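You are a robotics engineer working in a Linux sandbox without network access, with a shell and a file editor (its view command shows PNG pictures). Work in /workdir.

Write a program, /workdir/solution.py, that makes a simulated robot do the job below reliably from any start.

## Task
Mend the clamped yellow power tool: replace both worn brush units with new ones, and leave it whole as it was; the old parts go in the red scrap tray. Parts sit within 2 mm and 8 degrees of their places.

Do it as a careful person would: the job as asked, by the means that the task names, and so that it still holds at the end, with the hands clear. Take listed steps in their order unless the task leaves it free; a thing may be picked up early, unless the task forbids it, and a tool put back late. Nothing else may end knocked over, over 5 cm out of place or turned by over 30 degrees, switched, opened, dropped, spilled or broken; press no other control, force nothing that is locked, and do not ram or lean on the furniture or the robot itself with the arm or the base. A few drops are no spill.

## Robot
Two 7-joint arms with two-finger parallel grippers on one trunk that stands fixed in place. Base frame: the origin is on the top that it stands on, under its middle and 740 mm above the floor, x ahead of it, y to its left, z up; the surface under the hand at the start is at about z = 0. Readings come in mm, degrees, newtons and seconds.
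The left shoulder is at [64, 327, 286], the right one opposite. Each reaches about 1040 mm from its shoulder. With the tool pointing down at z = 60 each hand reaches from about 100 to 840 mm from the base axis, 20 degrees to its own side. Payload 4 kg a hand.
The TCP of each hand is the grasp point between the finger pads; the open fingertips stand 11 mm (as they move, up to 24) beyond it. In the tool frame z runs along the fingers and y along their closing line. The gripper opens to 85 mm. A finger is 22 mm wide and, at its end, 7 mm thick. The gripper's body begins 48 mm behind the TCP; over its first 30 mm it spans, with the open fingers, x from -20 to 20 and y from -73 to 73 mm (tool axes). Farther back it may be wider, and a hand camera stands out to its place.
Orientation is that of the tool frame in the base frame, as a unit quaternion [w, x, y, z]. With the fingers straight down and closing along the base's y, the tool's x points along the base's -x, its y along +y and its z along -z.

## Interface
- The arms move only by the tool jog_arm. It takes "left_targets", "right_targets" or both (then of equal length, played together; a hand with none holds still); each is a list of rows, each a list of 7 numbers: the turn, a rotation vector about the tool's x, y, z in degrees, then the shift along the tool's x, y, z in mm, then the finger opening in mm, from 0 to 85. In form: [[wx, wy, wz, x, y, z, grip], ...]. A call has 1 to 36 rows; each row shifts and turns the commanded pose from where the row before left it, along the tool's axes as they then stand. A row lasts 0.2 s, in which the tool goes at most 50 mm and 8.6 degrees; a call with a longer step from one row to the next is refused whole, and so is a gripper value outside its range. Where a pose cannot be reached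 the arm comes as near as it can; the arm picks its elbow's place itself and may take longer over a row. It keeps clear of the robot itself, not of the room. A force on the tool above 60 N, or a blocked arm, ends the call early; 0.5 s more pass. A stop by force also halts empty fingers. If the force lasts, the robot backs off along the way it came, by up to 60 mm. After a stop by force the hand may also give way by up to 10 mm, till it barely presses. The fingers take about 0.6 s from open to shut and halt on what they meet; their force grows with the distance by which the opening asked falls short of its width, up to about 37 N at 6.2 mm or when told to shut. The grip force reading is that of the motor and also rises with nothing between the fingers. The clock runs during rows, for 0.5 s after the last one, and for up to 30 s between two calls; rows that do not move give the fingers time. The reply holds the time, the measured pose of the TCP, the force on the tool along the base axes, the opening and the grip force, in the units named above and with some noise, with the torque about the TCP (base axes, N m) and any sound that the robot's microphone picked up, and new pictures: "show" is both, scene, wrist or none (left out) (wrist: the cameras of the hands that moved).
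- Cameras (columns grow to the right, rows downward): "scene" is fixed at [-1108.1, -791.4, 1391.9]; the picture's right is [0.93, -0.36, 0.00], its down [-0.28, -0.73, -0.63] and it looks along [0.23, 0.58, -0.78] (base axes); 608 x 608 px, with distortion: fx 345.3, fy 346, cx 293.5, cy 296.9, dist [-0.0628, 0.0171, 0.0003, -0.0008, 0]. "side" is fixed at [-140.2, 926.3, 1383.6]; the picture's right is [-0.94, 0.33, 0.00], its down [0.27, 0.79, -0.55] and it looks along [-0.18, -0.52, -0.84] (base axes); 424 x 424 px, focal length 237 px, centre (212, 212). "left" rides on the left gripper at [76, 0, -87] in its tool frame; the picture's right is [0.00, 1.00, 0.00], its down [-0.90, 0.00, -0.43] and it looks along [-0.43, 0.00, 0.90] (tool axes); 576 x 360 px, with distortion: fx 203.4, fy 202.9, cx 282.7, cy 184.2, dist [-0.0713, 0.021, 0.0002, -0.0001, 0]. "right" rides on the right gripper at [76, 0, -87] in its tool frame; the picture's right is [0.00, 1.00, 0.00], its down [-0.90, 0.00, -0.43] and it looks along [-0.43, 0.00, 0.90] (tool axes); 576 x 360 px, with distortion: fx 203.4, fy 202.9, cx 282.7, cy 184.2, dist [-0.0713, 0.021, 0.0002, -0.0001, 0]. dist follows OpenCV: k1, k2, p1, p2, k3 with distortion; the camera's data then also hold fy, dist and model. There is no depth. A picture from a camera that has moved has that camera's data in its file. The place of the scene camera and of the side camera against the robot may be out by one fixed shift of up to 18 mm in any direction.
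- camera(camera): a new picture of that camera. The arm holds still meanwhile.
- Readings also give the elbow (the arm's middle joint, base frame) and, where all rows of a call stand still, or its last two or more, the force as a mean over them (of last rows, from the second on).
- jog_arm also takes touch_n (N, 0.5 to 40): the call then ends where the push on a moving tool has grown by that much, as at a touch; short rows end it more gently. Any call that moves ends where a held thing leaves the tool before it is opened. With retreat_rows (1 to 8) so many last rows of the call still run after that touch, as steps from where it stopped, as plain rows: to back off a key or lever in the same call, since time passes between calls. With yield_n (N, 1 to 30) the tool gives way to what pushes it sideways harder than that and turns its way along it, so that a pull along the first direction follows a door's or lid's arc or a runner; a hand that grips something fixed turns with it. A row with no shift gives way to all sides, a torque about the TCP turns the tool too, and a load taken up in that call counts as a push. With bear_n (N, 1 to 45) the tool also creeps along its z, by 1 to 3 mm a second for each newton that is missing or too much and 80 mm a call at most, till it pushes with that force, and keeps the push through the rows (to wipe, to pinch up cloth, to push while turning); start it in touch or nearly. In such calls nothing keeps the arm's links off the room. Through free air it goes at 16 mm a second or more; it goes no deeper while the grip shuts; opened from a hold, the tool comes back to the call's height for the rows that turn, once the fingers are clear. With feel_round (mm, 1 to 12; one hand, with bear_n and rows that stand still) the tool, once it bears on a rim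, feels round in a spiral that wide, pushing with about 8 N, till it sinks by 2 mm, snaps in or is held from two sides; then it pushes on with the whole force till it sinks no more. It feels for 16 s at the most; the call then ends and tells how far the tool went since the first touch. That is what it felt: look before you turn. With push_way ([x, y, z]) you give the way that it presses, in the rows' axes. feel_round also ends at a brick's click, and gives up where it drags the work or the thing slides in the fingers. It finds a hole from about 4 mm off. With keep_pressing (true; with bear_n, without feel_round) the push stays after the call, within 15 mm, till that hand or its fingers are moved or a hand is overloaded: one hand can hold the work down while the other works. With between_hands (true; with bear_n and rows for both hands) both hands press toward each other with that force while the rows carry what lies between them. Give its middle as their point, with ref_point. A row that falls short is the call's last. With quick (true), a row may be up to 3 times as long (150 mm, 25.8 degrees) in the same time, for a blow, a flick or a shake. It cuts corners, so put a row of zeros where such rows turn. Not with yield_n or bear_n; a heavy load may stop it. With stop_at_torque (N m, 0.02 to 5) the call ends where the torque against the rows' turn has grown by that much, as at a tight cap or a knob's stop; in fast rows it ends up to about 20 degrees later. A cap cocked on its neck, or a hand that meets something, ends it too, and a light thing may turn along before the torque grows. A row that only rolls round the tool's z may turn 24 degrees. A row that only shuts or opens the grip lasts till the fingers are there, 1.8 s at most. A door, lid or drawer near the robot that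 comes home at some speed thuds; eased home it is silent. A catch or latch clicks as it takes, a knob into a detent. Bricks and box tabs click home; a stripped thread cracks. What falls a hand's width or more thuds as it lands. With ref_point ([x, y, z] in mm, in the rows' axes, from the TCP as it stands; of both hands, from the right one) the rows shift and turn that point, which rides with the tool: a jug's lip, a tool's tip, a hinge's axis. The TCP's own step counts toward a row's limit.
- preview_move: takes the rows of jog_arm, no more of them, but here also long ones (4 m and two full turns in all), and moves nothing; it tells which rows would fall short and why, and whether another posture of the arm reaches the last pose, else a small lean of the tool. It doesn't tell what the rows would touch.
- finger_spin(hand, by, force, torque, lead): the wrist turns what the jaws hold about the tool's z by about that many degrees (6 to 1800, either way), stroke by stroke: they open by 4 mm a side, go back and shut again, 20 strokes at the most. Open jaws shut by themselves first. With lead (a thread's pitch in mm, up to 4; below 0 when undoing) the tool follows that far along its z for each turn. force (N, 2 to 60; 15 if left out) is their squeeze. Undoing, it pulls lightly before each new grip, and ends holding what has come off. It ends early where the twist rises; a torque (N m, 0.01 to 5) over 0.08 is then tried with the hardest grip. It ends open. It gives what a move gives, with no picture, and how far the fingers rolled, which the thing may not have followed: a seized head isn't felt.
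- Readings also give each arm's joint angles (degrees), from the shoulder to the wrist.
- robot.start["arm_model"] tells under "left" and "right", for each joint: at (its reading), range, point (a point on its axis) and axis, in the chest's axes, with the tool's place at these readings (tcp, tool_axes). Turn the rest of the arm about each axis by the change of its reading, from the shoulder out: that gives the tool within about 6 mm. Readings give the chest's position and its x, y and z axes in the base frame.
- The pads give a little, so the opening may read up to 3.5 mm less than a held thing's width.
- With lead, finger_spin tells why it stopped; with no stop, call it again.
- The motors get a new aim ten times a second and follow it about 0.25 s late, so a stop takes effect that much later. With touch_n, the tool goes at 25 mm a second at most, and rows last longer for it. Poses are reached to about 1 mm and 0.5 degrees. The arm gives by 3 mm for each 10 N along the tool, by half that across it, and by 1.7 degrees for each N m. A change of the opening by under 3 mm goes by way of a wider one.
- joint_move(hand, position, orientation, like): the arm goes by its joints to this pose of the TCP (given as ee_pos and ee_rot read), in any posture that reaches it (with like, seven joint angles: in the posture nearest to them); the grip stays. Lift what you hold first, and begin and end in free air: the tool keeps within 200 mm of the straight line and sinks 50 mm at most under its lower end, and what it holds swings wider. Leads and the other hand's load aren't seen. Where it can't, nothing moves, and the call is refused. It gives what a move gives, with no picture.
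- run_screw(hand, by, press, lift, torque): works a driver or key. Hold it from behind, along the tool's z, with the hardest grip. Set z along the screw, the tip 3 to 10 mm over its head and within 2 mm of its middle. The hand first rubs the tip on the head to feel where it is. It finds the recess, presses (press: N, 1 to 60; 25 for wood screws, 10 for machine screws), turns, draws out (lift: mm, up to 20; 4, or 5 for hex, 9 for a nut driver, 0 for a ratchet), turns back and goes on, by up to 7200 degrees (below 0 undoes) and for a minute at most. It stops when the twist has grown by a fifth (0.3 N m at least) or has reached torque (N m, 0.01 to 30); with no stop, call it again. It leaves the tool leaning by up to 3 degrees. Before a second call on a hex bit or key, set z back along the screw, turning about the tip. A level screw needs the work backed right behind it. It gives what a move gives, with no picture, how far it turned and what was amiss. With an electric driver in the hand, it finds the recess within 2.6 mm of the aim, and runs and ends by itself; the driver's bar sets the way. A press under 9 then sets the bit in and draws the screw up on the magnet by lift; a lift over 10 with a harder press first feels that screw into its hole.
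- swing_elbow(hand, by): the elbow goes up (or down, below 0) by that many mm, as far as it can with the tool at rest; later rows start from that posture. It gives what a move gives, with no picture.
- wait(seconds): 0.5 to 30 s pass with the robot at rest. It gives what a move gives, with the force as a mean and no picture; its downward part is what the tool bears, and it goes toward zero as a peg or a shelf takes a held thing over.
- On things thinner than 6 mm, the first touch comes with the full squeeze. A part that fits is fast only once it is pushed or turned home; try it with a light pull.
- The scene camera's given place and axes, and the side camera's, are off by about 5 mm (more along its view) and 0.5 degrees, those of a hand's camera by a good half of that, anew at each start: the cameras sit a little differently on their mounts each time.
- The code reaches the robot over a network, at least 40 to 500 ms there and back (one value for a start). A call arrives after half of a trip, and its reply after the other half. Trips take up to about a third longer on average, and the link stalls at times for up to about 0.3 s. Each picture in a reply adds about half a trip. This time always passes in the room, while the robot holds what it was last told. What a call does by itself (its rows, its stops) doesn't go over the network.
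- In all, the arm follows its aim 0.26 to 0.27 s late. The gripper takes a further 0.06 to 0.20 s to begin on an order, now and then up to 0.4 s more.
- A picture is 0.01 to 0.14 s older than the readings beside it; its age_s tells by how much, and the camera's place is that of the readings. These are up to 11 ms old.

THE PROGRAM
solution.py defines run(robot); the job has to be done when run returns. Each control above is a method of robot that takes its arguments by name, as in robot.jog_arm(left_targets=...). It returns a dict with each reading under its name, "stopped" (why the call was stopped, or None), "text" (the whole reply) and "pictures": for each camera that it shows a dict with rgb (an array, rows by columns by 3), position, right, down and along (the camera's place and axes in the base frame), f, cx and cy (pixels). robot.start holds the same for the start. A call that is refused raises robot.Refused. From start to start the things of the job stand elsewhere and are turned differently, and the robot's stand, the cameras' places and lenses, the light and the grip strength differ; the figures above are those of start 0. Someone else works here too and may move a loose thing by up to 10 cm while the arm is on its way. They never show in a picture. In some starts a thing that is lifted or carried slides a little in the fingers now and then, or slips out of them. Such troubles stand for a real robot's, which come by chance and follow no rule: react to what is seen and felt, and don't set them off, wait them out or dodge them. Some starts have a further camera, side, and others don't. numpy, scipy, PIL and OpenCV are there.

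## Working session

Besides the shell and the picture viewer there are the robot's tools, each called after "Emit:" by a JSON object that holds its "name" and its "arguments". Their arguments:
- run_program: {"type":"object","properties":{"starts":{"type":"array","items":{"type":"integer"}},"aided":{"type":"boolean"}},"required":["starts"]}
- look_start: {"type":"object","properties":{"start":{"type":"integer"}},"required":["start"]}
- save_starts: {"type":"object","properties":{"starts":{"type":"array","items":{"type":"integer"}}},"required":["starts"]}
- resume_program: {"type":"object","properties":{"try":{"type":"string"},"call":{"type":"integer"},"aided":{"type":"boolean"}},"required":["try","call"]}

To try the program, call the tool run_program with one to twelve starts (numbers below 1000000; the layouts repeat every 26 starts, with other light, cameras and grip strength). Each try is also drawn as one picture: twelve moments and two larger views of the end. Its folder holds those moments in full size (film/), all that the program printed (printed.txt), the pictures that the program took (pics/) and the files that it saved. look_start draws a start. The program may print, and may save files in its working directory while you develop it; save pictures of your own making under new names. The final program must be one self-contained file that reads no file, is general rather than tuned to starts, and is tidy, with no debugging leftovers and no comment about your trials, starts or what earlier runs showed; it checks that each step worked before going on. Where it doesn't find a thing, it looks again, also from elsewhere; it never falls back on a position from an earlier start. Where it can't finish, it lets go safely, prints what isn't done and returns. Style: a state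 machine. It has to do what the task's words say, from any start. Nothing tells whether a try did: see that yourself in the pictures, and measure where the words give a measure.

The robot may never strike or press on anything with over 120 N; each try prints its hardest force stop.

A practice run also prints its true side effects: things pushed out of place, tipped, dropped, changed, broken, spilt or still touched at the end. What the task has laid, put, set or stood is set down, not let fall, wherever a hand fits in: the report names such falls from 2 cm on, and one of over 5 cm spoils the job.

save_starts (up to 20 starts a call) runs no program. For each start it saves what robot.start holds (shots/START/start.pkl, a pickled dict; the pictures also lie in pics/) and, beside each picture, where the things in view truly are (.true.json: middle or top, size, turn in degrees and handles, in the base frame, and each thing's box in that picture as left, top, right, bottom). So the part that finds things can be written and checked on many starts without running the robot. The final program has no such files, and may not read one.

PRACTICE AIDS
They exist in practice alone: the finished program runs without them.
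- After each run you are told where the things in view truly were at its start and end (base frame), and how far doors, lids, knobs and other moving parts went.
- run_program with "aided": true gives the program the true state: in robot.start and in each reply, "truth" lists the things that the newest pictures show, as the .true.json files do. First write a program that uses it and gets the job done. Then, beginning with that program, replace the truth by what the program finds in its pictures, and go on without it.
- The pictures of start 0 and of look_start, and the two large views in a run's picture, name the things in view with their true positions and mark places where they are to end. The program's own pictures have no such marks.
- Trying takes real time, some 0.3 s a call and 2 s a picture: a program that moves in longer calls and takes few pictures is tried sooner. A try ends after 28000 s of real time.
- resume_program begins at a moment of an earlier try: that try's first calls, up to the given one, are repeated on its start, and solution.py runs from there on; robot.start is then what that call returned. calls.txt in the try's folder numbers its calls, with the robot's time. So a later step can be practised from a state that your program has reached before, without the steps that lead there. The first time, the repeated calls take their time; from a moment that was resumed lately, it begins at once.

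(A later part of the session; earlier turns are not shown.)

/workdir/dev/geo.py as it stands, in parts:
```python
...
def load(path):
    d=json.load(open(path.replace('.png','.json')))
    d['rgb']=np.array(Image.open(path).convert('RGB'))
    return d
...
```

```bash
cd /workdir; cat dev/ba.py; cat dev/kin.py; cat dev/mont.py; cat dev/e9.py
```

```text
import sys; sys.path.insert(0,'/workdir/dev')
from geo import *
from scipy.optimize import least_squares
from scipy.spatial.transform import Rotation as Rot
import glob, itertools
def corrected(c,m):
    R,t=camRt(c)
    d=dict(c); d['position']=t+R.T@m[:3]
    S=Rot.from_rotvec(np.radians(m[3:6])).as_matrix().T@R
    d['right'],d['down'],d['along']=S
    if len(m)>6: d['f']=c['f']*(1+m[6]/100); d['fy']=c['fy']*(1+m[6]/100)
    if len(m)>7: d['cx']=c['cx']+m[7]; d['cy']=c['cy']+m[8]
    return d
def matches(cs):
    sift=cv2.SIFT_create(contrastThreshold=0.015,enable_precise_upscale=True)
    F=[]
    for c in cs:
        g=cv2.cvtColor(c['rgb'],cv2.COLOR_RGB2GRAY)
        mask=np.zeros_like(g); mask[4:215,4:-4]=255
        k,d=sift.detectAndCompute(g,mask); F.append((np.array([p.pt for p in k]),d))
    M=[]
    for i,j in itertools.combinations(range(len(cs)),2):
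        if np.linalg.norm(np.array(cs[i]['position'])-cs[j]['position'])<25: continue
        ms=[a for a,b in cv2.BFMatcher().knnMatch(F[i][1],F[j][1],k=2) if a.distance<0.7*b.distance]
        if len(ms)<5: continue
        a=F[i][0][[m.queryIdx for m in ms]]; b=F[j][0][[m.trainIdx for m in ms]]
        e=epi(cs[i],cs[j],a,b); ok=np.abs(e)<12
        if ok.sum()>4: M.append((i,j,a[ok],b[ok]))
    return M
def epi(c1,c2,a,b):
    t1,d1=ray(c1,a); t2,d2=ray(c2,b)
    B=t2-t1
    e=np.einsum('ij,ij->i',np.cross(B,d1),d2)
    return 203*e/np.sqrt((np.cross(B,d1)**2).sum(1)+(np.cross(B,d2)**2).sum(1))
def solve(cs,M,n=6):
    def f(m):
        cc=[corrected(c,m) for c in cs]
        return np.concatenate([epi(cc[i],cc[j],a,b) for i,j,a,b in M])
    r=least_squares(f,np.zeros(n),loss='soft_l1',f_scale=0.5)
    r=least_squares(f,r.x,loss='cauchy',f_scale=0.2)
    return r
if __name__=='__main__':
    fs=sum([sorted(glob.glob(f'runs/{r}/pics/*_right.png'))[1:] for r in sys.argv[1:]],[])
    cs=[load(f) for f in fs]
    M=matches(cs); print(len(cs),len(M),sum(len(m[2]) for m in M))
    for n in (6,7,9):
        r=solve(cs,M,n); print(np.round(r.x,3),np.median(np.abs(r.fun)))
    for k in range(3):
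        r=solve(cs,M[k::3],6); print(np.round(r.x,3),np.median(np.abs(r.fun)))
import numpy as np, pickle
from scipy.spatial.transform import Rotation as Rot
from scipy.optimize import least_squares
class Kin:
    def __init__(s, start, hand):
        m = start['arm_model'][hand]
        s.at = np.array(m['at']); s.lim = np.array(m['range']); s.off = np.array(start['chest position'])
        s.pt = np.array(m['point']) + s.off; s.ax = np.array(m['axis']); s.ax /= np.linalg.norm(s.ax, axis=1)[:, None]
        s.tcp = np.array(m['tcp']) + s.off; s.R = np.array(m['tool_axes']).T
    def fk(s, q, full=False):
        R = np.eye(3); t = np.zeros(3); pts = []; axs = []
        for i in range(7):
            pts.append(R @ s.pt[i] + t); axs.append(R @ s.ax[i])
            S = Rot.from_rotvec(s.ax[i] * np.radians(q[i] - s.at[i])).as_matrix()
            t = t + R @ (s.pt[i] - S @ s.pt[i]); R = R @ S
        if full: return R @ s.tcp + t, R @ s.R, np.array(pts), np.array(axs)
        return R @ s.tcp + t, R @ s.R
    def ik(s, p, R, q0, w=0.02):
        q0 = np.array(q0, float)
        def f(q):
            a, B = s.fk(q)
            return np.r_[a - p, Rot.from_matrix(R.T @ B).as_rotvec(degrees=True) * 3, w * (q - q0)]
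        r = least_squares(f, np.clip(q0, s.lim[:, 0] + 1, s.lim[:, 1] - 1), bounds=(s.lim[:, 0], s.lim[:, 1]))
        return r.x, np.linalg.norm(r.fun[:6])
import sys
from PIL import Image, ImageDraw
def mont(files,out,cols=2,scale=1.4,crop=None,rot=False):
    ims=[]
    for f in files:
        im=Image.open(f).convert('RGB')
        if crop: im=im.crop(crop)
        if rot: im=im.rotate(180)
        im=im.resize((int(im.width*scale),int(im.height*scale)),Image.LANCZOS)
        ImageDraw.Draw(im).text((4,4),f.split('/')[-3][:14]+' '+f.split('/')[-1],fill=(0,255,255))
        ims.append(im)
    w=max(i.width for i in ims);h=max(i.height for i in ims)
    W=Image.new('RGB',(w*cols,h*((len(ims)+cols-1)//cols)))
    for i,im in enumerate(ims): W.paste(im,(w*(i%cols),h*(i//cols)))
    W.save(out)
if __name__=='__main__':
    import argparse
    p=argparse.ArgumentParser(); p.add_argument('out'); p.add_argument('files',nargs='+')
    p.add_argument('-c',type=int,default=2); p.add_argument('-s',type=float,default=1.4); p.add_argument('--crop'); p.add_argument('-r',action='store_true')
    a=p.parse_args()
    mont(a.files,a.out,a.c,a.s,tuple(map(int,a.crop.split(','))) if a.crop else None,a.r)
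def run(robot):
    r = CArm(robot, 'right'); r.grip = 5; r.cR = DOWN
    for dx, dy in [(0, 0), (0, 1.5), (0, -1.5), (1.5, 0), (-1.5, 0), (2, 2), (-2, -2), (-2, 2), (2, -2)]:
        print('--- offset', dx, dy)
        p = np.array([171.9 + dx, 16.5 + dy, 100.5])
        r.to(p, step=1); print(r.p)
        t0 = r.rep['time']
        rep = r.jog([[0, 0, 0, 0, 0, 0, 5]] * 4, bear_n=10, feel_round=4)
        print(rep['time'] - t0, r.p, r.f, r.tq, r.opening, rep['stopped'], [l for l in rep['text'].split('\n') if not l.startswith(('left', 'right', 'chest', 'time'))])
        r.still(3); truth(robot.camera(camera='right'), ['new brush'])
        r.cp = r.p.copy()
        r.to(r.cp + [0, 0, 102.5 - r.cp[2]], step=2)
        r.cp = r.p.copy()
```

View /workdir/start0/pics/000_scene.png

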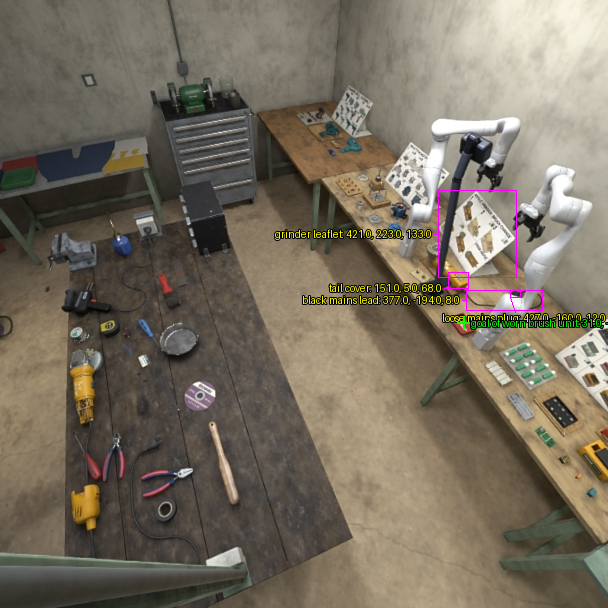

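```bash
cd /workdir; cat shots/16/pics/000_right.true.json 2>/dev/null | head -80; ls shots/16 shots/16/pics; ls runs/005_start16/pics; cat runs/005_start16/printed.txt | tail -40
```

```text
{"time_s": 0.0, "things": [{"name": "tail cover", "centre": [151.0, 5.0, 68.0], "size": [89.0, 58.0, 24.0], "yaw": -90.0, "tilt": 0, "foot_top_z": [56.0, 80.0]}, {"name": "scrap tray", "top": [31.0, -210.0, 4.0], "size": [104.0, 79.0], "yaw": -93.0}, {"name": "grinder leaflet", "centre": [492.0, 189.0, 133.0], "size": [420.0, 193.0, 265.0], "yaw": -92.0, "tilt": 0, "foot_top_z": [0.0, 265.0], "box": [244, 142, 592, 349]}, {"name": "loose mains plug", "centre": [427.0, -160.0, 12.0], "size": [36.0, 24.0, 61.0], "yaw": -90.0, "tilt": 90, "foot_top_z": [0.0, 24.0], "box": [178, 148, 201, 179]}, {"name": "black mains lead", "centre": [377.0, -194.0, 8.0], "corners": [[555.0, -188.0, 4.0], [151.0, -71.0, 44.0], [159.0, -108.0, 29.0], [533.0, -251.0, 4.0]], "top_z": 44.0, "box": [141, -1, 204, 220]}]}shots/16:
pics
start.pkl

shots/16/pics:
000_left.json
000_left.png
000_left.true.json
000_right.json
000_right.png
000_right.true.json
000_scene.json
000_scene.png
000_scene.true.json
000_side.json
000_side.png
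000_side.true.json
000_left.json
000_left.png
000_right.json
000_right.png
000_scene.json
000_scene.png
000_side.json
000_side.png
008_right.json
008_right.png
011_right.json
011_right.png
015_right.json
015_right.png
018_right.json
018_right.png
022_right.json
022_right.png
024_right.json
024_right.png
026_right.json
026_right.png
028_right.json
028_right.png
031_right.json
031_right.png
still [329.7 -32.6 345.6] f [-1.   1.2 -0.1] tq [-0.04 -0.02 -0.01] open 85.0 0.1
still [329.6 -32.7 345.6] f [-0.1  0.4 -0.7] tq [ 0.01  0.   -0.01] open 85.0 0.0
go [230. -35. 330.] err [-0.8 -2.6  1.2] rot 0.11 f [-0.1  0.3  0.4] open 85.0 0.1 q [53.7, 4.3, -6.6, 97.6, 0.6, 78.0, 119.6] None
still [229.6 -37.6 331.1] f [ 0.6 -0.1 -0.2] tq [0.   0.02 0.  ] open 85.0 0.1
still [229.6 -37.6 331.1] f [ 0.3  0.  -0.3] tq [-0.01  0.01  0.  ] open 85.0 0.0
time: 4.5
left_ee_pos: [433.8, 452.7, 393.4]
left_ee_rot: [0.001, 0.0, 1.0, 0.001]
left_force: [-0.8, 0.7, -0.7]
left_wrist_torque: [-0.01, 0.01, 0.02]
left_opening: 85.2
left_grasp_force: 0.0
left_joint angles: [24.3, 14.3, 57.2, 79.9, -12.0, 92.1, -148.3]
left_elbow: [163.1, 293.3, 690.2]
right_ee_pos: [229.2, -37.6, 331.2]
right_ee_rot: [0.001, 0.0, 1.0, 0.0]
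right_force: [-0.1, 0.3, 0.4]
right_wrist_torque: [0.04, 0.01, -0.02]
right_opening: 85.0
right_grasp_force: 0.1
right_joint angles: [53.7, 4.3, -6.6, 97.6, 0.6, 78.0, 119.6]
right_elbow: [82.0, -309.8, 702.2]
right joints allow a turn about the tool's z of: [290.0, -50.0]
chest position: [0.0, -0.0, 285.7]
chest axes: [[1.0, 0.0, 0.0], [0.0, 1.0, 0.0], [0.0, 0.0, 1.0]]
go [150. -20. 250.] err [ 1.1 -0.7 -0.3] rot 0.16 f [-0.3 -0.1  0.4] open 85.0 0.1 q [61.4, 6.5, -13.4, 111.2, 1.8, 62.6, 104.4] None
still [151.6 -20.7 250.1] f [-0.3  0.7  0.1] tq [-0.01  0.01  0.  ] open 85.0 0.0
go [150.  30. 180.] err [-0.9 -1.2 -0.1] rot 0.23 f [ 0.  -0.3  0.4] open 85.0 0.1 q [67.0, 18.1, -11.4, 111.2, 4.6, 51.3, 99.4] None
still [149.1  28.9 179.8] f [-0.4  0.5 -0.4] tq [0.   0.   0.02] open 85.0 0.1
go [150. -60. 180.] err [ 0.4  1.6 -0.8] rot 0.36 f [0.4 0.9 0. ] open 85.0 0.0 q [60.4, 8.0, -12.2, 125.1, 2.2, 46.8, 106.0] None
still [150.4 -58.5 178.7] f [ 0.9 -0.5  0.2] tq [-0.01 -0.01  0.04] open 85.0 0.0
go [200. -60. 250.] err [-0.3 -1.6  0. ] rot 0.20 f [ 0.2  0.2 -0.2] open 85.0 0.0 q [53.6, 3.6, -9.1, 114.2, 0.5, 62.1, 117.0] None
go [200.  60. 250.] err [-2.6  3.2 -0.2] rot 0.00 f [0.  0.5 0.3] open 85.0 0.1 q [63.2, 18.4, -9.9, 95.7, 3.4, 66.3, 106.1] None
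go [200. 160. 250.] err [ 0.3 -0.2  1.1] rot 0.11 f [-0.2  0.5 -0.7] open 85.0 0.0 q [67.5, 30.4, -10.7, 76.7, 5.6, 73.5, 101.6] None
[409.8577658   90.         224.27506064]
go [409.9  90.  224.3] err [2.74 1.3  0.52] rot 0.16 f [-1.   0.3 -0.2] open 85.0 0.1 q [68.7, 27.9, 5.4, 94.2, 33.9, 48.9, 95.1] None
[409.8577658  190.         224.27506064]
go [409.9 190.  224.3] err [0.34 0.2  1.12] rot 0.16 f [-0.6  0.1 -0.1] open 85.0 0.1 q [71.3, 38.9, 2.9, 73.8, 31.6, 59.6, 96.3] None
[409.8577658  290.         224.27506064]
go [409.9 290.  224.3] err [-0.56  0.9  -0.18] rot 0.40 f [ 0.   0.3 -0.1] open 85.0 0.0 q [73.4, 53.6, 1.3, 44.9, 29.9, 73.8, 100.9] None
```

```bash
cd /workdir; mkdir -p tmp; python3 dev/mont.py tmp/m1.png runs/005_start16/pics/{008,011,015,018}_right.png -c 2 -s 1.5; python3 dev/mont.py tmp/m2.png runs/010_start16/pics/{026,029,070,144,147,149}_right.png -c 2 -s 1.5; ls runs/010_start16/pics | grep png | tr '\n' ' '; python3 - <<'E'
import json,glob
for s in range(26):
    seen={}
    for f in glob.glob(f'shots/{s}/pics/*.true.json'):
        for t in json.load(open(f))['things']:
            seen.setdefault(t['name'],t)
    print(s,[(k,v.get('centre',v.get('top')),v.get('yaw')) for k,v in seen.items() if any(p in k for p in('brush','tray','cover'))])
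E
```

```text
000_left.png 000_right.png 000_scene.png 000_side.png 006_left.png 026_right.png 029_right.png 037_right.png 040_right.png 070_right.png 074_right.png 077_right.png 082_right.png 087_right.png 095_right.png 098_right.png 128_right.png 132_right.png 135_right.png 140_right.png 144_right.png 147_right.png 149_right.png 151_right.png 154_right.png 158_right.png 160_right.png 163_right.png 166_right.png 170_right.png 172_right.png 0 [('tail cover', [151.0, 5.0, 68.0], -90.0), ('scrap tray', [31.0, -210.0, 4.0], -93.0)]
1 [('tail cover', [151.0, 5.0, 68.0], -90.0), ('scrap tray', [31.0, -210.0, 4.0], -93.0)]
2 [('tail cover', [151.0, 5.0, 68.0], -90.0), ('scrap tray', [31.0, -210.0, 4.0], -93.0)]
3 [('tail cover', [151.0, 5.0, 68.0], -90.0), ('scrap tray', [31.0, -210.0, 4.0], -93.0)]
4 [('tail cover', [151.0, 5.0, 68.0], -90.0), ('scrap tray', [31.0, -210.0, 4.0], -93.0)]
5 [('tail cover', [151.0, 5.0, 68.0], -90.0), ('scrap tray', [31.0, -210.0, 4.0], -93.0)]
6 [('tail cover', [151.0, 5.0, 68.0], -90.0), ('scrap tray', [31.0, -210.0, 4.0], -93.0)]
7 [('tail cover', [151.0, 5.0, 68.0], -90.0), ('scrap tray', [31.0, -210.0, 4.0], -93.0)]
8 [('tail cover', [151.0, 5.0, 68.0], -90.0), ('scrap tray', [31.0, -210.0, 4.0], -93.0)]
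9 [('tail cover', [151.0, 5.0, 68.0], -90.0), ('scrap tray', [31.0, -210.0, 4.0], -93.0)]
10 [('tail cover', [151.0, 5.0, 68.0], -90.0), ('scrap tray', [31.0, -210.0, 4.0], -93.0)]
11 [('tail cover', [151.0, 5.0, 68.0], -90.0), ('scrap tray', [31.0, -210.0, 4.0], -93.0)]
12 [('tail cover', [151.0, 5.0, 68.0], -90.0), ('scrap tray', [31.0, -210.0, 4.0], -93.0)]
13 [('tail cover', [151.0, 5.0, 68.0], -90.0), ('scrap tray', [31.0, -210.0, 4.0], -93.0)]
14 [('tail cover', [151.0, 5.0, 68.0], -90.0), ('scrap tray', [31.0, -210.0, 4.0], -93.0)]
15 [('tail cover', [151.0, 5.0, 68.0], -90.0), ('scrap tray', [31.0, -210.0, 4.0], -93.0)]
16 [('tail cover', [151.0, 5.0, 68.0], -90.0), ('scrap tray', [31.0, -210.0, 4.0], -93.0)]
17 [('tail cover', [151.0, 5.0, 68.0], -90.0), ('scrap tray', [31.0, -210.0, 4.0], -93.0)]
18 [('tail cover', [151.0, 5.0, 68.0], -90.0), ('scrap tray', [31.0, -210.0, 4.0], -93.0)]
19 [('tail cover', [151.0, 5.0, 68.0], -90.0), ('scrap tray', [31.0, -210.0, 4.0], -93.0)]
20 [('tail cover', [151.0, 5.0, 68.0], -90.0), ('scrap tray', [31.0, -210.0, 4.0], -93.0)]
21 [('tail cover', [151.0, 5.0, 68.0], -90.0), ('scrap tray', [31.0, -210.0, 4.0], -93.0)]
22 [('tail cover', [151.0, 5.0, 68.0], -90.0), ('scrap tray', [31.0, -210.0, 4.0], -93.0)]
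23 [('tail cover', [151.0, 5.0, 68.0], -90.0), ('scrap tray', [31.0, -210.0, 4.0], -93.0)]
24 [('tail cover', [151.0, 5.0, 68.0], -90.0), ('scrap tray', [31.0, -210.0, 4.0], -93.0)]
25 [('tail cover', [151.0, 5.0, 68.0], -90.0), ('scrap tray', [31.0, -210.0, 4.0], -93.0)]
```

View /workdir/tmp/m1.png

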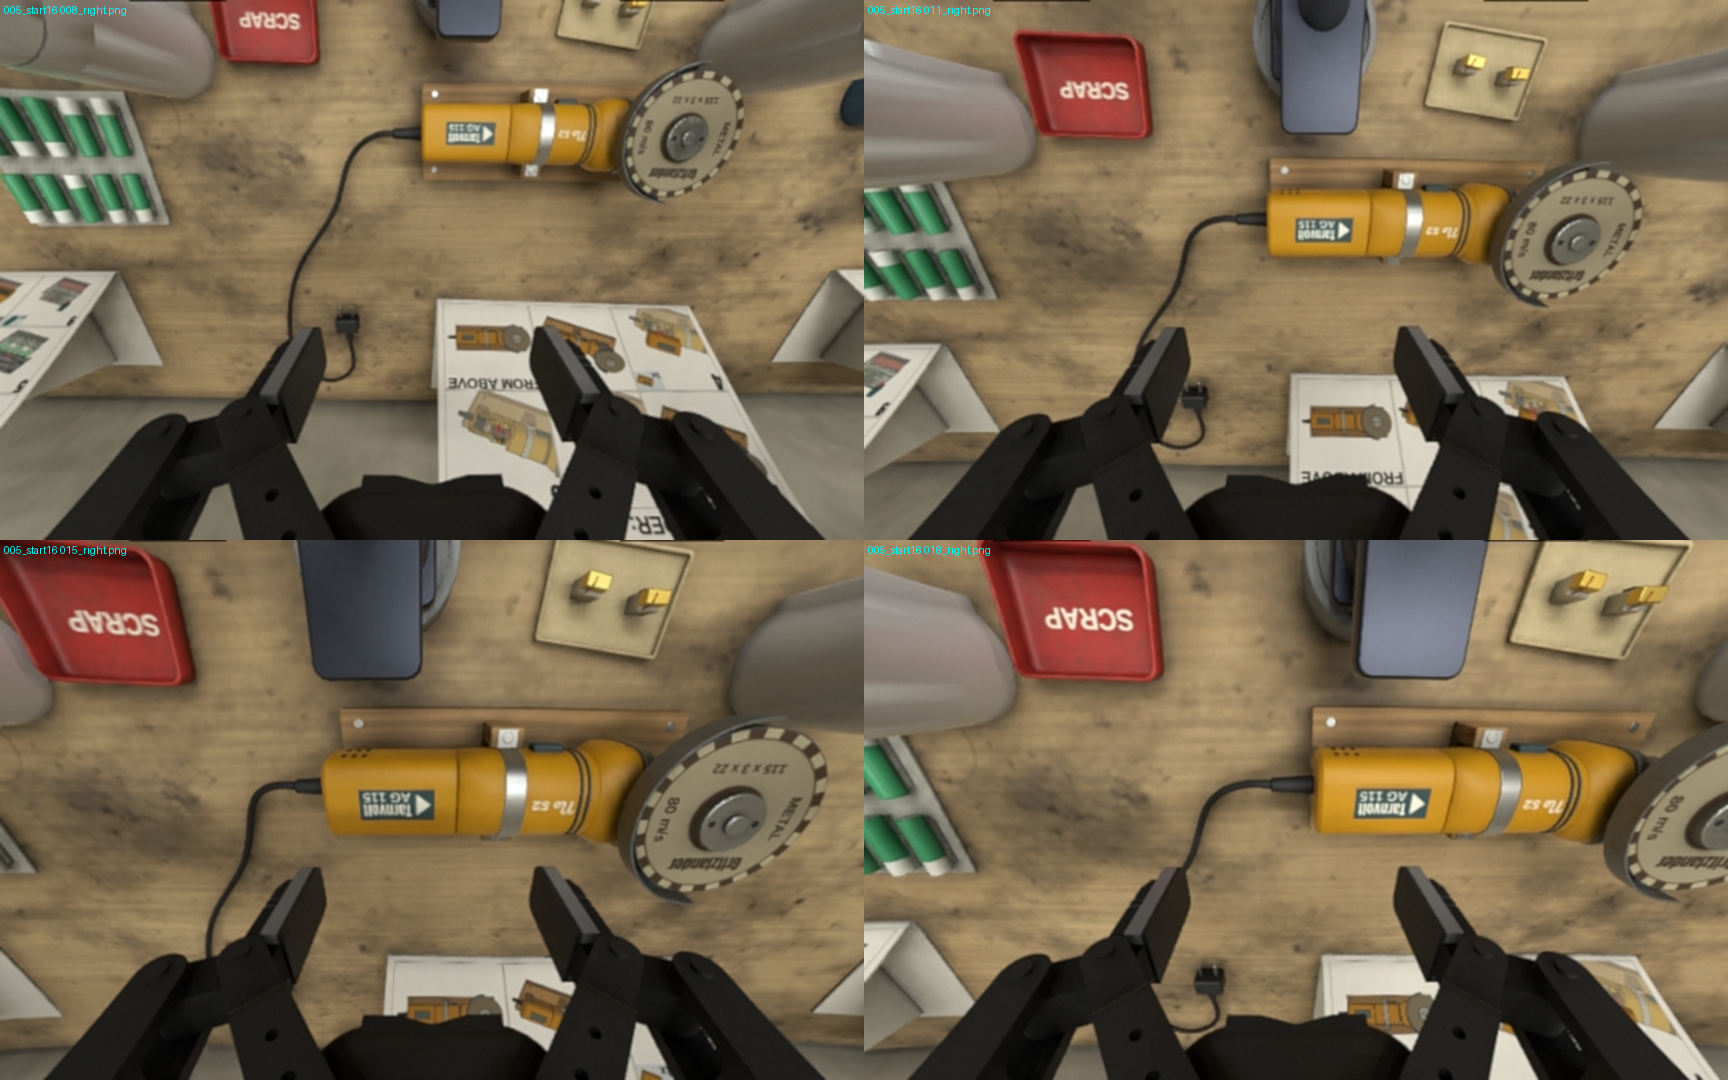

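View /workdir/tmp/m2.png

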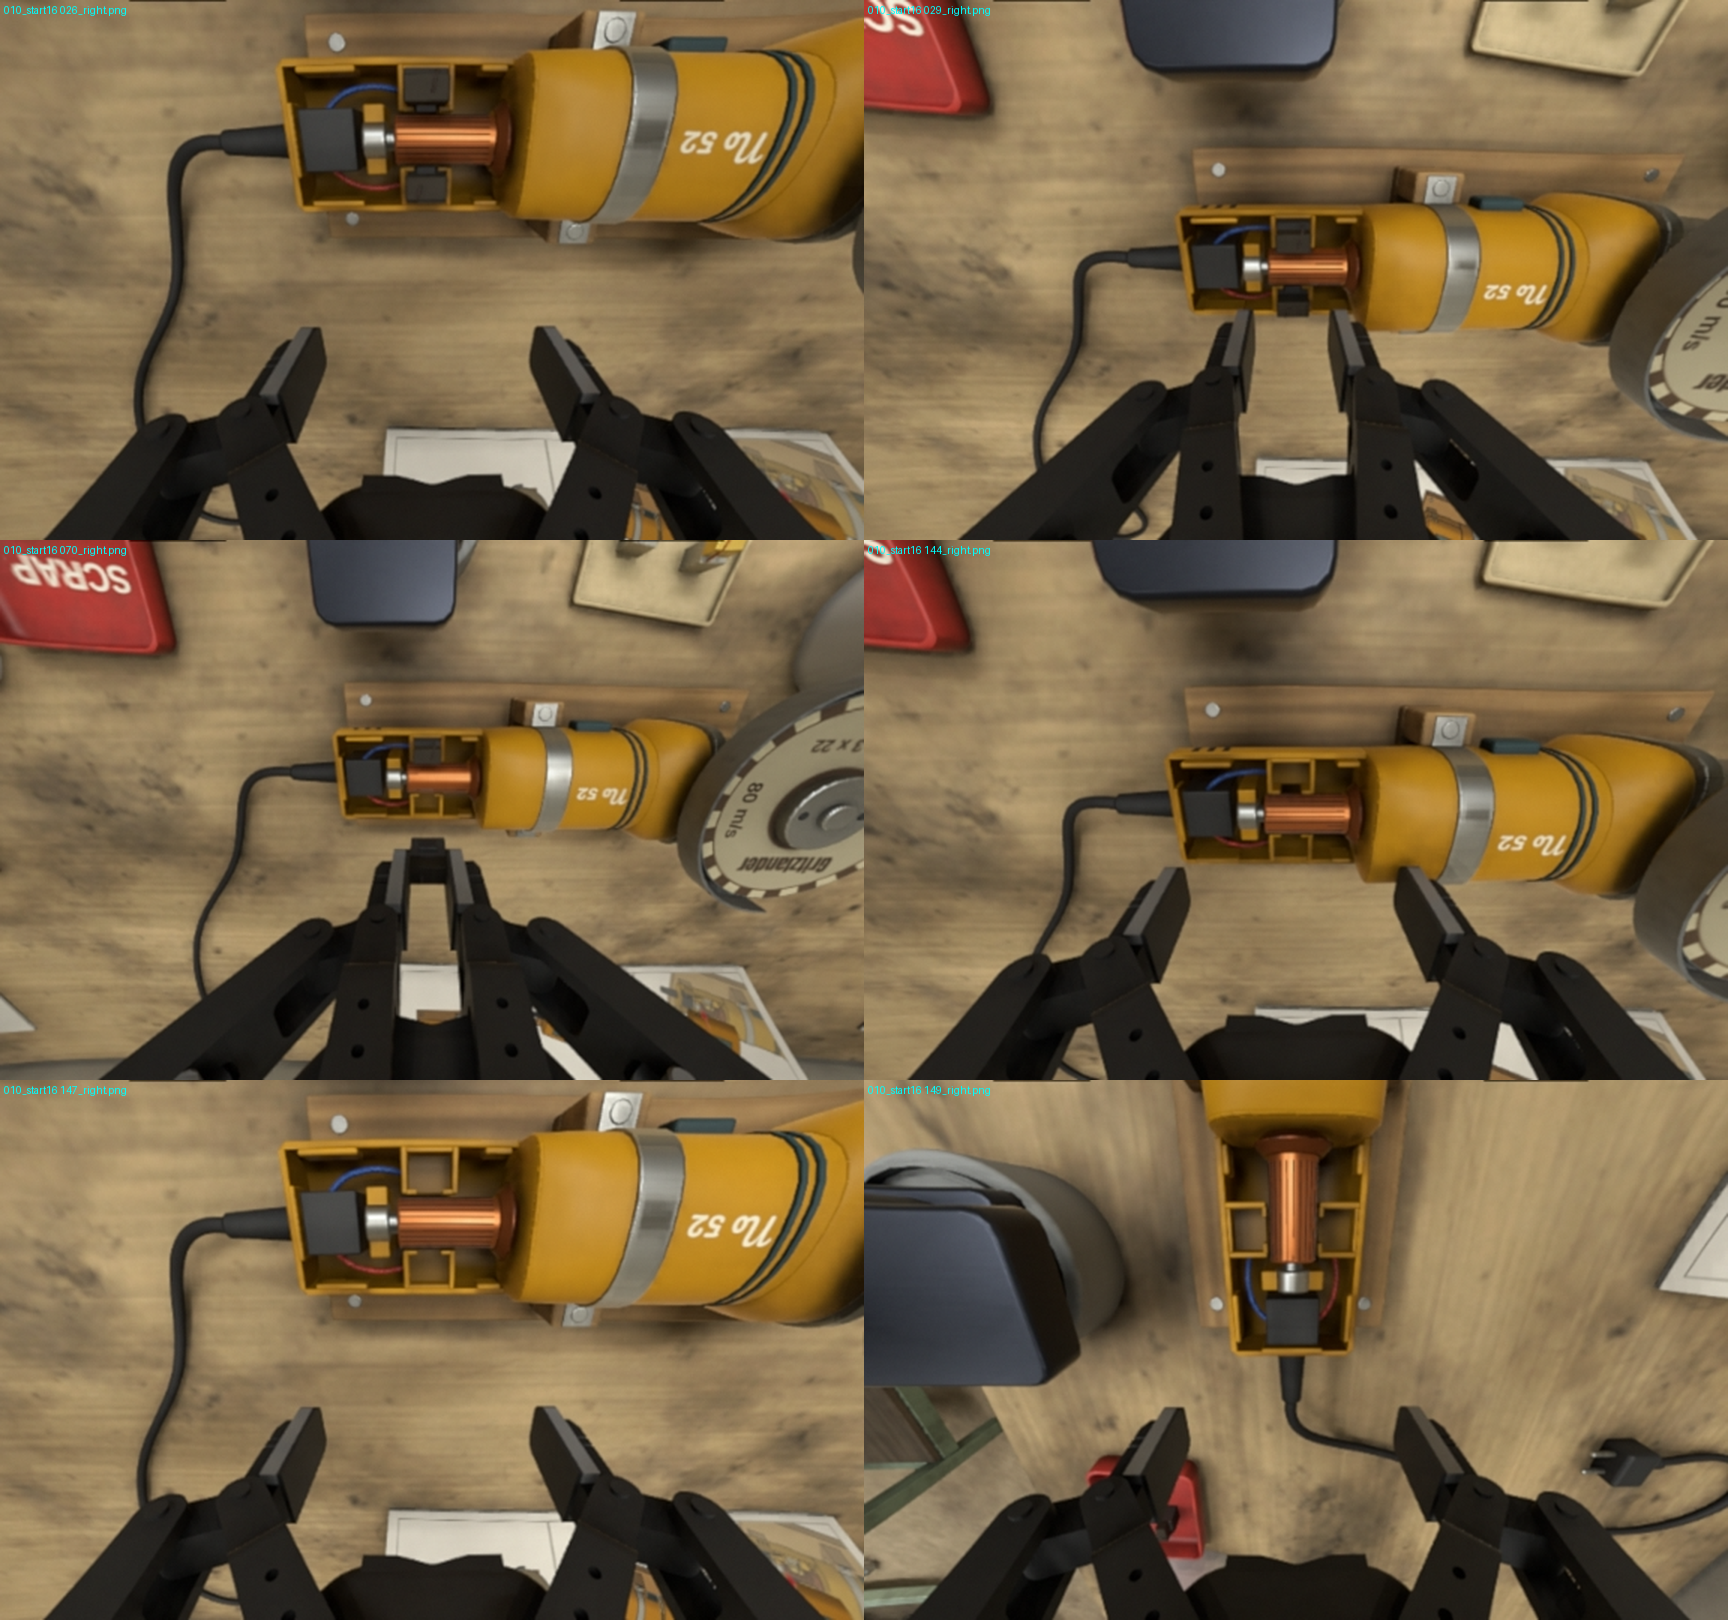

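```bash
cd /workdir; cat > dev/mot.py <<'E'
import numpy as np, cv2, pickle
from scipy.spatial.transform import Rotation as Rot

def rx(a): return Rot.from_euler('x', a, degrees=True).as_matrix()
def ry(a): return Rot.from_euler('y', a, degrees=True).as_matrix()
def rz(a): return Rot.from_euler('z', a, degrees=True).as_matrix()
def rotvec(R): return Rot.from_matrix(R).as_rotvec(degrees=True)
def rotmat(v): return Rot.from_rotvec(v, degrees=True).as_matrix()
def quat_R(q): return Rot.from_quat([q[1], q[2], q[3], q[0]]).as_matrix()
def R_quat(R):
    x, y, z, w = Rot.from_matrix(R).as_quat()
    return [float(w), float(x), float(y), float(z)]
def V(*a): return np.array(a, float)
DOWN = np.diag([-1., 1., -1.])
def tool(yaw): return rz(yaw) @ DOWN
CAM_P = np.array([76., 0, -87.])
CAM_R = np.array([[0, 1, 0], [-0.903, 0, -0.43], [-0.43, 0, 0.903]]).T
def cam_pose(eye, target, right):
    a = np.array(target, float) - eye; a /= np.linalg.norm(a)
    r = np.array(right, float); r -= a * (r @ a); r /= np.linalg.norm(r)
    C = np.stack([r, np.cross(a, r), a], 1)
    u, _, v = np.linalg.svd(C @ CAM_R.T); R = u @ v
    return np.array(eye, float) - R @ CAM_P, R

class Hand:
    def __init__(self, robot, name):
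        self.robot, self.name = robot, name
        self.read(robot.start)
        self.aim_p, self.aim_R = self.p.copy(), self.R.copy()
        self.grip = float(np.clip(self.opening, 0, 85))
        if self.squeeze > 10: self.grip = max(0., self.opening - 11)
        self.log = []
    def read(self, rep):
        n = self.name
        self.rep = rep
        self.p = np.array(rep[n + '_ee_pos'], float); self.R = quat_R(rep[n + '_ee_rot'])
        self.force = np.array(rep[n + '_force'], float); self.torque = np.array(rep[n + '_wrist_torque'], float)
        self.opening = rep[n + '_opening']; self.squeeze = rep[n + '_grasp_force']
        self.joints = rep[n + '_joint angles']; self.stopped = rep.get('stopped')
        self.heard = ' '.join(l for l in rep.get('text', '').split('\n') if l.startswith('heard'))
    def send(self, poses, **kw):
        for i in range(0, len(poses), 36):
            rows = []; p0 = self.aim_p
            for p, R in poses[i:i + 36]:
                rows.append([*map(float, rotvec(self.aim_R.T @ R)), *map(float, self.aim_R.T @ (p - self.aim_p)), float(self.grip)])
                self.aim_p, self.aim_R = np.array(p, float), R
            self.read(self.robot.jog_arm(**{self.name + '_targets': rows}, **kw))
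            print('t%.1f' % self.rep['time'], 'aim', np.round(self.aim_p, 1), 'err', np.round(self.p - self.aim_p, 1), np.round(rotvec(self.R @ self.aim_R.T), 1), 'f', self.force, 'open', self.opening, self.squeeze, self.stopped or '', self.heard)
            if self.stopped:
                if "row's line" in self.rep['text']:
                    d = self.aim_p - p0; d /= np.linalg.norm(d) + 1e-9
                    self.aim_p = p0 + d * ((self.p - p0) @ d)
                else:
                    self.aim_p, self.aim_R = self.p.copy(), self.R.copy()
                return False
        return True
    def move(self, *way, step=35., **kw):
        P, Rs = [self.aim_p], [self.aim_R]
        for w in way:
            p, R = w if isinstance(w, tuple) else (w, Rs[-1])
            P.append(np.array(p, float)); Rs.append(R)
        poses = []
        for i in range(1, len(P)):
            turn = rotvec(Rs[i - 1].T @ Rs[i])
            length = max(np.linalg.norm(P[i] - P[i - 1]), np.linalg.norm(turn) * step / 8., 1e-6)
            last = i == len(P) - 1
            steps = []; size = min(step, 1.5 if last else 14.)
            while sum(steps) < length:
                steps.append(size); size = min(step, size * 1.8)
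            s = np.cumsum(steps[::-1]) / sum(steps)
            poses += [(P[i - 1] + (P[i] - P[i - 1]) * u, Rs[i - 1] @ rotmat(turn * u)) for u in s]
        return self.send(poses, **kw)
    def settle(self, p, R=None, tol=0.35, tries=4):
        R = self.aim_R if R is None else R
        for _ in range(tries):
            e = p - self.p; r = rotvec(R @ self.R.T)
            if np.linalg.norm(e) < tol and np.linalg.norm(r) < 0.4: break
            self.send([(self.aim_p + 0.8 * e, rotmat(0.7 * r) @ self.aim_R)])
    def hold(self, n=2, **kw):
        return self.send([(self.aim_p, self.aim_R)] * n, **kw)
    def fingers(self, opening):
        self.grip = opening
        return self.hold(2)
    def look(self, tag=''):
        rep = self.robot.camera(camera=self.name)
        pic = rep['pictures'][self.name]
        self.truth = rep.get('truth', [])
        self.log.append(dict(tag=tag, pic=pic, p=self.p, R=self.R, opening=self.opening, squeeze=self.squeeze, truth=self.truth))
        for t in self.truth:
            if any(k in t['name'] for k in ('brush', 'cover')):
                print('     T', tag, t['name'], t.get('centre'), t.get('size'), 'yaw', t.get('yaw'), 'tilt', t.get('tilt'), t.get('foot_top_z'), 'rel', np.round(self.R.T @ (np.array(t.get('centre', [0, 0, 0])) - self.p), 1))
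        return pic
E
cat > dev/p1.py <<'E'

class Lost(Exception): pass
def things(h, name): return [t for t in h.truth if name in t['name']]
def check(h):
    if h.squeeze < 8:
        print('LOST'); h.look('lost')
        h.fingers(85)
        h.move(V(h.aim_p[0], h.aim_p[1], 250)); h.move((V(200, 0, 300), tool(0))); h.look('lost2')
        raise Lost
def job(h):
    h.move((V(230, -20, 300), tool(0))); h.look('survey')
    h.move((V(190, 10, 170), tool(0))); h.look('cal')
    h.move(cam_pose(V(190, -90, 240), V(151, 10, 40), V(0, 1, 0.6))); h.look('cal')
    h.move(cam_pose(V(230, 30, 240), V(170, 10, 40), V(0, 1, 0))); h.look('cal')
    h.move((V(151, -30, 170), tool(-90))); h.look('cal')
    h.move((V(111, 10, 170), tool(-180))); h.look('cal')
    C = V(150.7, 5, 78)
    h.move((C + V(0, 0, 45), tool(-90))); h.look('cover_near')
    h.move(C, step=8); h.settle(C, tool(-90)); h.look('cover_at')
    h.fingers(45); h.hold(2); h.look('cover_gripped')
    home = h.p.copy()
    h.move(C + V(0, 0, 12), step=3); h.move(C + V(0, 0, 50)); check(h); h.look('cover_held')
    spot = V(330, -330, 0)
    h.move(V(200, -120, 110), spot + V(0, 0, 70), spot + V(0, 0, 34)); check(h); h.look('cover_held')
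    h.move(spot + V(0, 0, 15), step=3, touch_n=3); put = h.p.copy()
    h.fingers(85); h.move(put + V(0, 0, 45)); h.look('cover_put')
    h.move(V(250, -200, 170), (V(151, -30, 150), tool(-90))); h.look('open')
    h.move((V(190, 16, 150), tool(0))); h.look('open')
    for k, x in enumerate((172.5, 129.)):
        h.grip = 30
        g = V(x, 16.5, 86.5)
        h.move((g + V(0, 0, 25), tool(0))); h.look('worn_near')
        h.move(g, step=4, touch_n=4); h.fingers(5); h.hold(2)
        h.move(g + V(0, 0, 14), step=3); h.move(g + V(0, 0, 35)); check(h); h.look('worn_held')
        R = rx(-22) @ DOWN; s = V(48 - 34 * k, -205, 60)
        h.move(V(140, -100, 125), (s + V(0, 10, 30), R), s); check(h); h.look('worn_held')
        h.move(s - V(0, 0, 30), step=3, touch_n=3); h.fingers(30)
        h.move(h.aim_p - R[:, 2] * 50); h.look('scrap')
        h.move((V(140, -100, 140), tool(0)))
    h.move((V(190, 16, 150), tool(0))); h.look('empty')
    for k, (x, yaw) in enumerate(((169.2, 0), (132.3, -180))):
        h.grip = 32
        h.move((V(130, 90, 170), tool(0)), V(70, 165, 150)); h.look('spares')
        new = [t for t in things(h, 'new brush') if t['centre'][2] < 30]
        t = min(new, key=lambda t: t['centre'][1])
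        c = np.array(t['centre'], float)
        h.move(V(c[0] + 30, c[1], 90)); h.look('new_far')
        new = [t for t in things(h, 'new brush') if t['centre'][2] < 30]
        t = min(new, key=lambda t: np.linalg.norm(t['centre'] - c)); c = np.array(t['centre'], float)
        R = tool(t['yaw'] + 90); g = V(c[0], c[1], t['foot_top_z'][1] + 16) - R[:, 0] * 4.
        h.move((g + V(0, 0, 20), R)); h.look('new_near')
        h.move(g, step=4, touch_n=4); h.settle(g, R); h.fingers(5); h.hold(2); h.look('new_gripped')
        h.move(g + V(0, 0, 40)); check(h); h.look('new_held')
        R = tool(yaw); p = V(x, 16.5, 101.5) - R[:, 0] * 2.5
        h.move(V(40, 150, 125), (V(110, 70, 130), tool(0)))
        check(h)
        if yaw: h.move((V(130, 30, 135), tool(yaw / 2)))
        h.move((p + V(0, 0, 15), R)); check(h); h.look('new_held')
        h.move(p, step=4); h.settle(p, R); h.look('new_over')
        h.move(p - V(0, 0, 18), step=2, touch_n=6)
        if h.p[2] > 90:
            print('RIM'); h.move(h.aim_p + V(0, 0, 1.5))
            h.hold(4, bear_n=10, feel_round=4); h.aim_p = h.p.copy()
        h.move(h.aim_p - V(0, 0, 5), step=1, touch_n=12)
        h.look('new_in')
        h.fingers(28); h.move((h.aim_p + V(0, 0, 30), R)); h.look('new_done')
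        if yaw: h.move((V(140, 0, 160), tool(-90)))
    h.grip = 85
    h.move((V(151, -30, 150), tool(-90))); h.look('both_in')
    h.move(V(250, -200, 170), put + V(0, 0, 150)); h.look('cover_far')
    t = things(h, 'tail cover')[0]
    R = tool(t['yaw']); g = V(t['centre'][0], t['centre'][1], 22)
    h.move((g + V(0, 0, 45), R)); h.look('cover_near2')
    if np.linalg.norm((g - put)[:2]) < 2: g[:2] = put[:2]
    h.move(g, step=8); h.settle(g, R); h.fingers(45); h.hold(2); h.look('cover_gripped2')
    h.move(g + V(0, 0, 50)); check(h)
    h.move(V(200, -120, 110), (home + V(0, -4, 35), tool(-90))); check(h); h.look('cover_held2')
    h.move(home + V(0, -1, 26), step=5);h.settle(home + V(0, -1, 26), tool(-90))
    h.move(home + V(0, 0, 8), step=3, touch_n=5); h.hold(3); h.look('cover_over')
    h.move(home + V(0, 0, -8), step=1.5, touch_n=15); h.hold(3); h.look('cover_on')
    h.fingers(85); h.move(home + V(0, 0, 45)); h.look('cover_done')
    h.move((V(230, -20, 250), tool(0))); h.look('end')

def run(robot):
    h = Hand(robot, 'right')
    try: job(h)
    except Lost: pass
    finally: pickle.dump(h.log, open('log.pkl', 'wb'))
E
cat dev/mot.py dev/p1.py > solution.py
```

```text
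(no output)
```

Emit:
{"name": "run_program", "arguments": {"starts": [0], "aided": true}}

```text
start 0: the program ran to its end; ended at 249 s after 162 calls; force stops 0; side effects: none; picture: runs/015_start0/film.png
truly, at the start (base frame, mm): tail cover middle [151.0, 5.0, 68.0], turned -90.0 degrees; scrap tray top [31.0, -210.0, 4.0], turned -93.0 degrees; grinder leaflet middle [421.0, 223.0, 133.0], turned -103.0 degrees; loose mains plug middle [427.0, -160.0, 12.0], turned -90.0 degrees; black mains lead middle [377.0, -194.0, 8.0]
truly, at the end (base frame, mm): tail cover middle [151.0, 5.0, 68.0], turned -90.0 degrees; worn brush unit middle [45.0, -223.0, 17.0], turned -89.0 degrees; scrap tray top [31.0, -210.0, 4.0], turned -93.0 degrees; grinder leaflet middle [421.0, 223.0, 133.0], turned -103.0 degrees; black mains lead middle [377.0, -194.0, 8.0]; loose mains plug middle [427.0, -160.0, 12.0], turned -90.0 degrees; spares tray middle [29.0, 147.0, 4.0], turned -76.0 degrees; red scrap tray middle [31.0, -210.0, 11.0], turned -93.0 degrees
eld2 tail cover [151.0, 1.0, 100.0] [89.0, 58.0, 24.0] yaw -90.0 tilt 1 [88.0, 113.0] rel [ 0.2  0.2 12.7]
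     T cover_held2 worn brush unit [45.0, -223.0, 17.0] [16.0, 15.0, 25.0] yaw -89.0 tilt 0 [4.0, 29.0] rel [-223.8 -105.8   95.7]
t228.1 aim [151.    3.8 103.9] err [-1.3 -0.3  0.5] [-0. -0. -0.] f [ 1.  -0.5  0.2] open 57.3 36.4  
t229.1 aim [152.    4.  103.5] err [-0.8 -0.  -0.2] [-0.  -0.  -0.1] f [ 0.  -0.4  0.3] open 57.3 36.6  
t230.1 aim [151.9   3.9 104. ] err [-0.9  0.4  0.3] [ 0.2  0.  -0.1] f [0.5 0.7 0.6] open 57.3 36.7  
t231.1 aim [151.9   3.5 103.7] err [0.1 0.2 0.3] [ 0.1 -0.  -0.1] f [ 0.1 -0.3 -0.4] open 57.3 36.6  
t232.1 aim [151.1   3.6 103.6] err [-0.1  0.4  0.3] [ 0.1 -0.  -0.1] f [ 0.2  0.1 -0.9] open 57.3 36.4  
t234.2 aim [151.    4.8  85.9] err [-0.7  0.  -0.2] [ 0.1 -0.  -0.2] f [ 0.2 -0.2  0.1] open 57.3 37.1  
t235.6 aim [151.    4.8  85.9] err [-0.7  0.  -0.1] [ 0.1 -0.  -0.1] f [ 0.5  0.1 -0.7] open 57.3 36.9  
     T cover_over tail cover [150.0, 5.0, 73.0] [89.0, 58.0, 24.0] yaw -90.0 tilt 1 [61.0, 86.0] rel [ 0.2 -0.3 12.8]
t238.6 aim [151.    4.8  69.9] err [ 0.  -0.8 11. ] [-0.2 -0.  -0.1] f [ 0.2 -1.4  1.3] open 57.3 36.8 stopped in row 9 (right hand): the force on the tool changed by as much as was asked; the commanded pose now lies on the row's line, as far along as the tool got heard: snap
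t240.0 aim [151.    4.8  80.9] err [ 0.  -0.8 -0. ] [-0.3  0.1 -0.1] f [ 2.1 -2.7  1.7] open 57.3 36.8  
     T cover_on tail cover [151.0, 5.0, 68.0] [89.0, 58.0, 24.0] yaw -90.0 tilt 0 [56.0, 80.0] rel [ 1.1  0.  12.9]
t241.9 aim [151.    4.8  80.9] err [-0.6  0.7 -0.2] [-0.3  0.1 -0.1] f [-0.3 -0.7 -0.5] open 85.1 0.2  
t243.9 aim [151.    4.8 122.9] err [-1.1  0.4 -0.8] [-0.3  0.1 -0.1] f [ 0.4 -0.5 -0.4] open 85.1 0.0  
     T cover_done tail cover [151.0, 5.0, 68.0] [89.0, 58.0, 24.0] yaw -90.0 tilt 0 [56.0, 80.0] rel [ 0.2  1.2 54.1]
     T cover_done worn brush unit [45.0, -223.0, 17.0] [16.0, 15.0, 25.0] yaw -89.0 tilt 0 [4.0, 29.0] rel [-227.5 -104.8  106.9]
     T cover_done worn brush unit [19.0, -222.0, 17.0] [16.0, 15.0, 25.0] yaw 90.0 tilt 0 [4.0, 29.0] rel [-226.5 -130.8  106.9]
t248.3 aim [230. -20. 250.] err [ 0.1  0.  -0.2] [ 0.2 -0.1 -0.2] f [0.  0.4 0. ] open 85.1 0.1  
     T end tail cover [151.0, 5.0, 68.0] [89.0, 58.0, 24.0] yaw -90.0 tilt 0 [56.0, 80.0] rel [ 79.6  24.  181.7]
     T end worn brush unit [45.0, -223.0, 17.0] [16.0, 15.0, 25.0] yaw -89.0 tilt 0 [4.0, 29.0] rel [ 184.7 -204.7  231.6]
```

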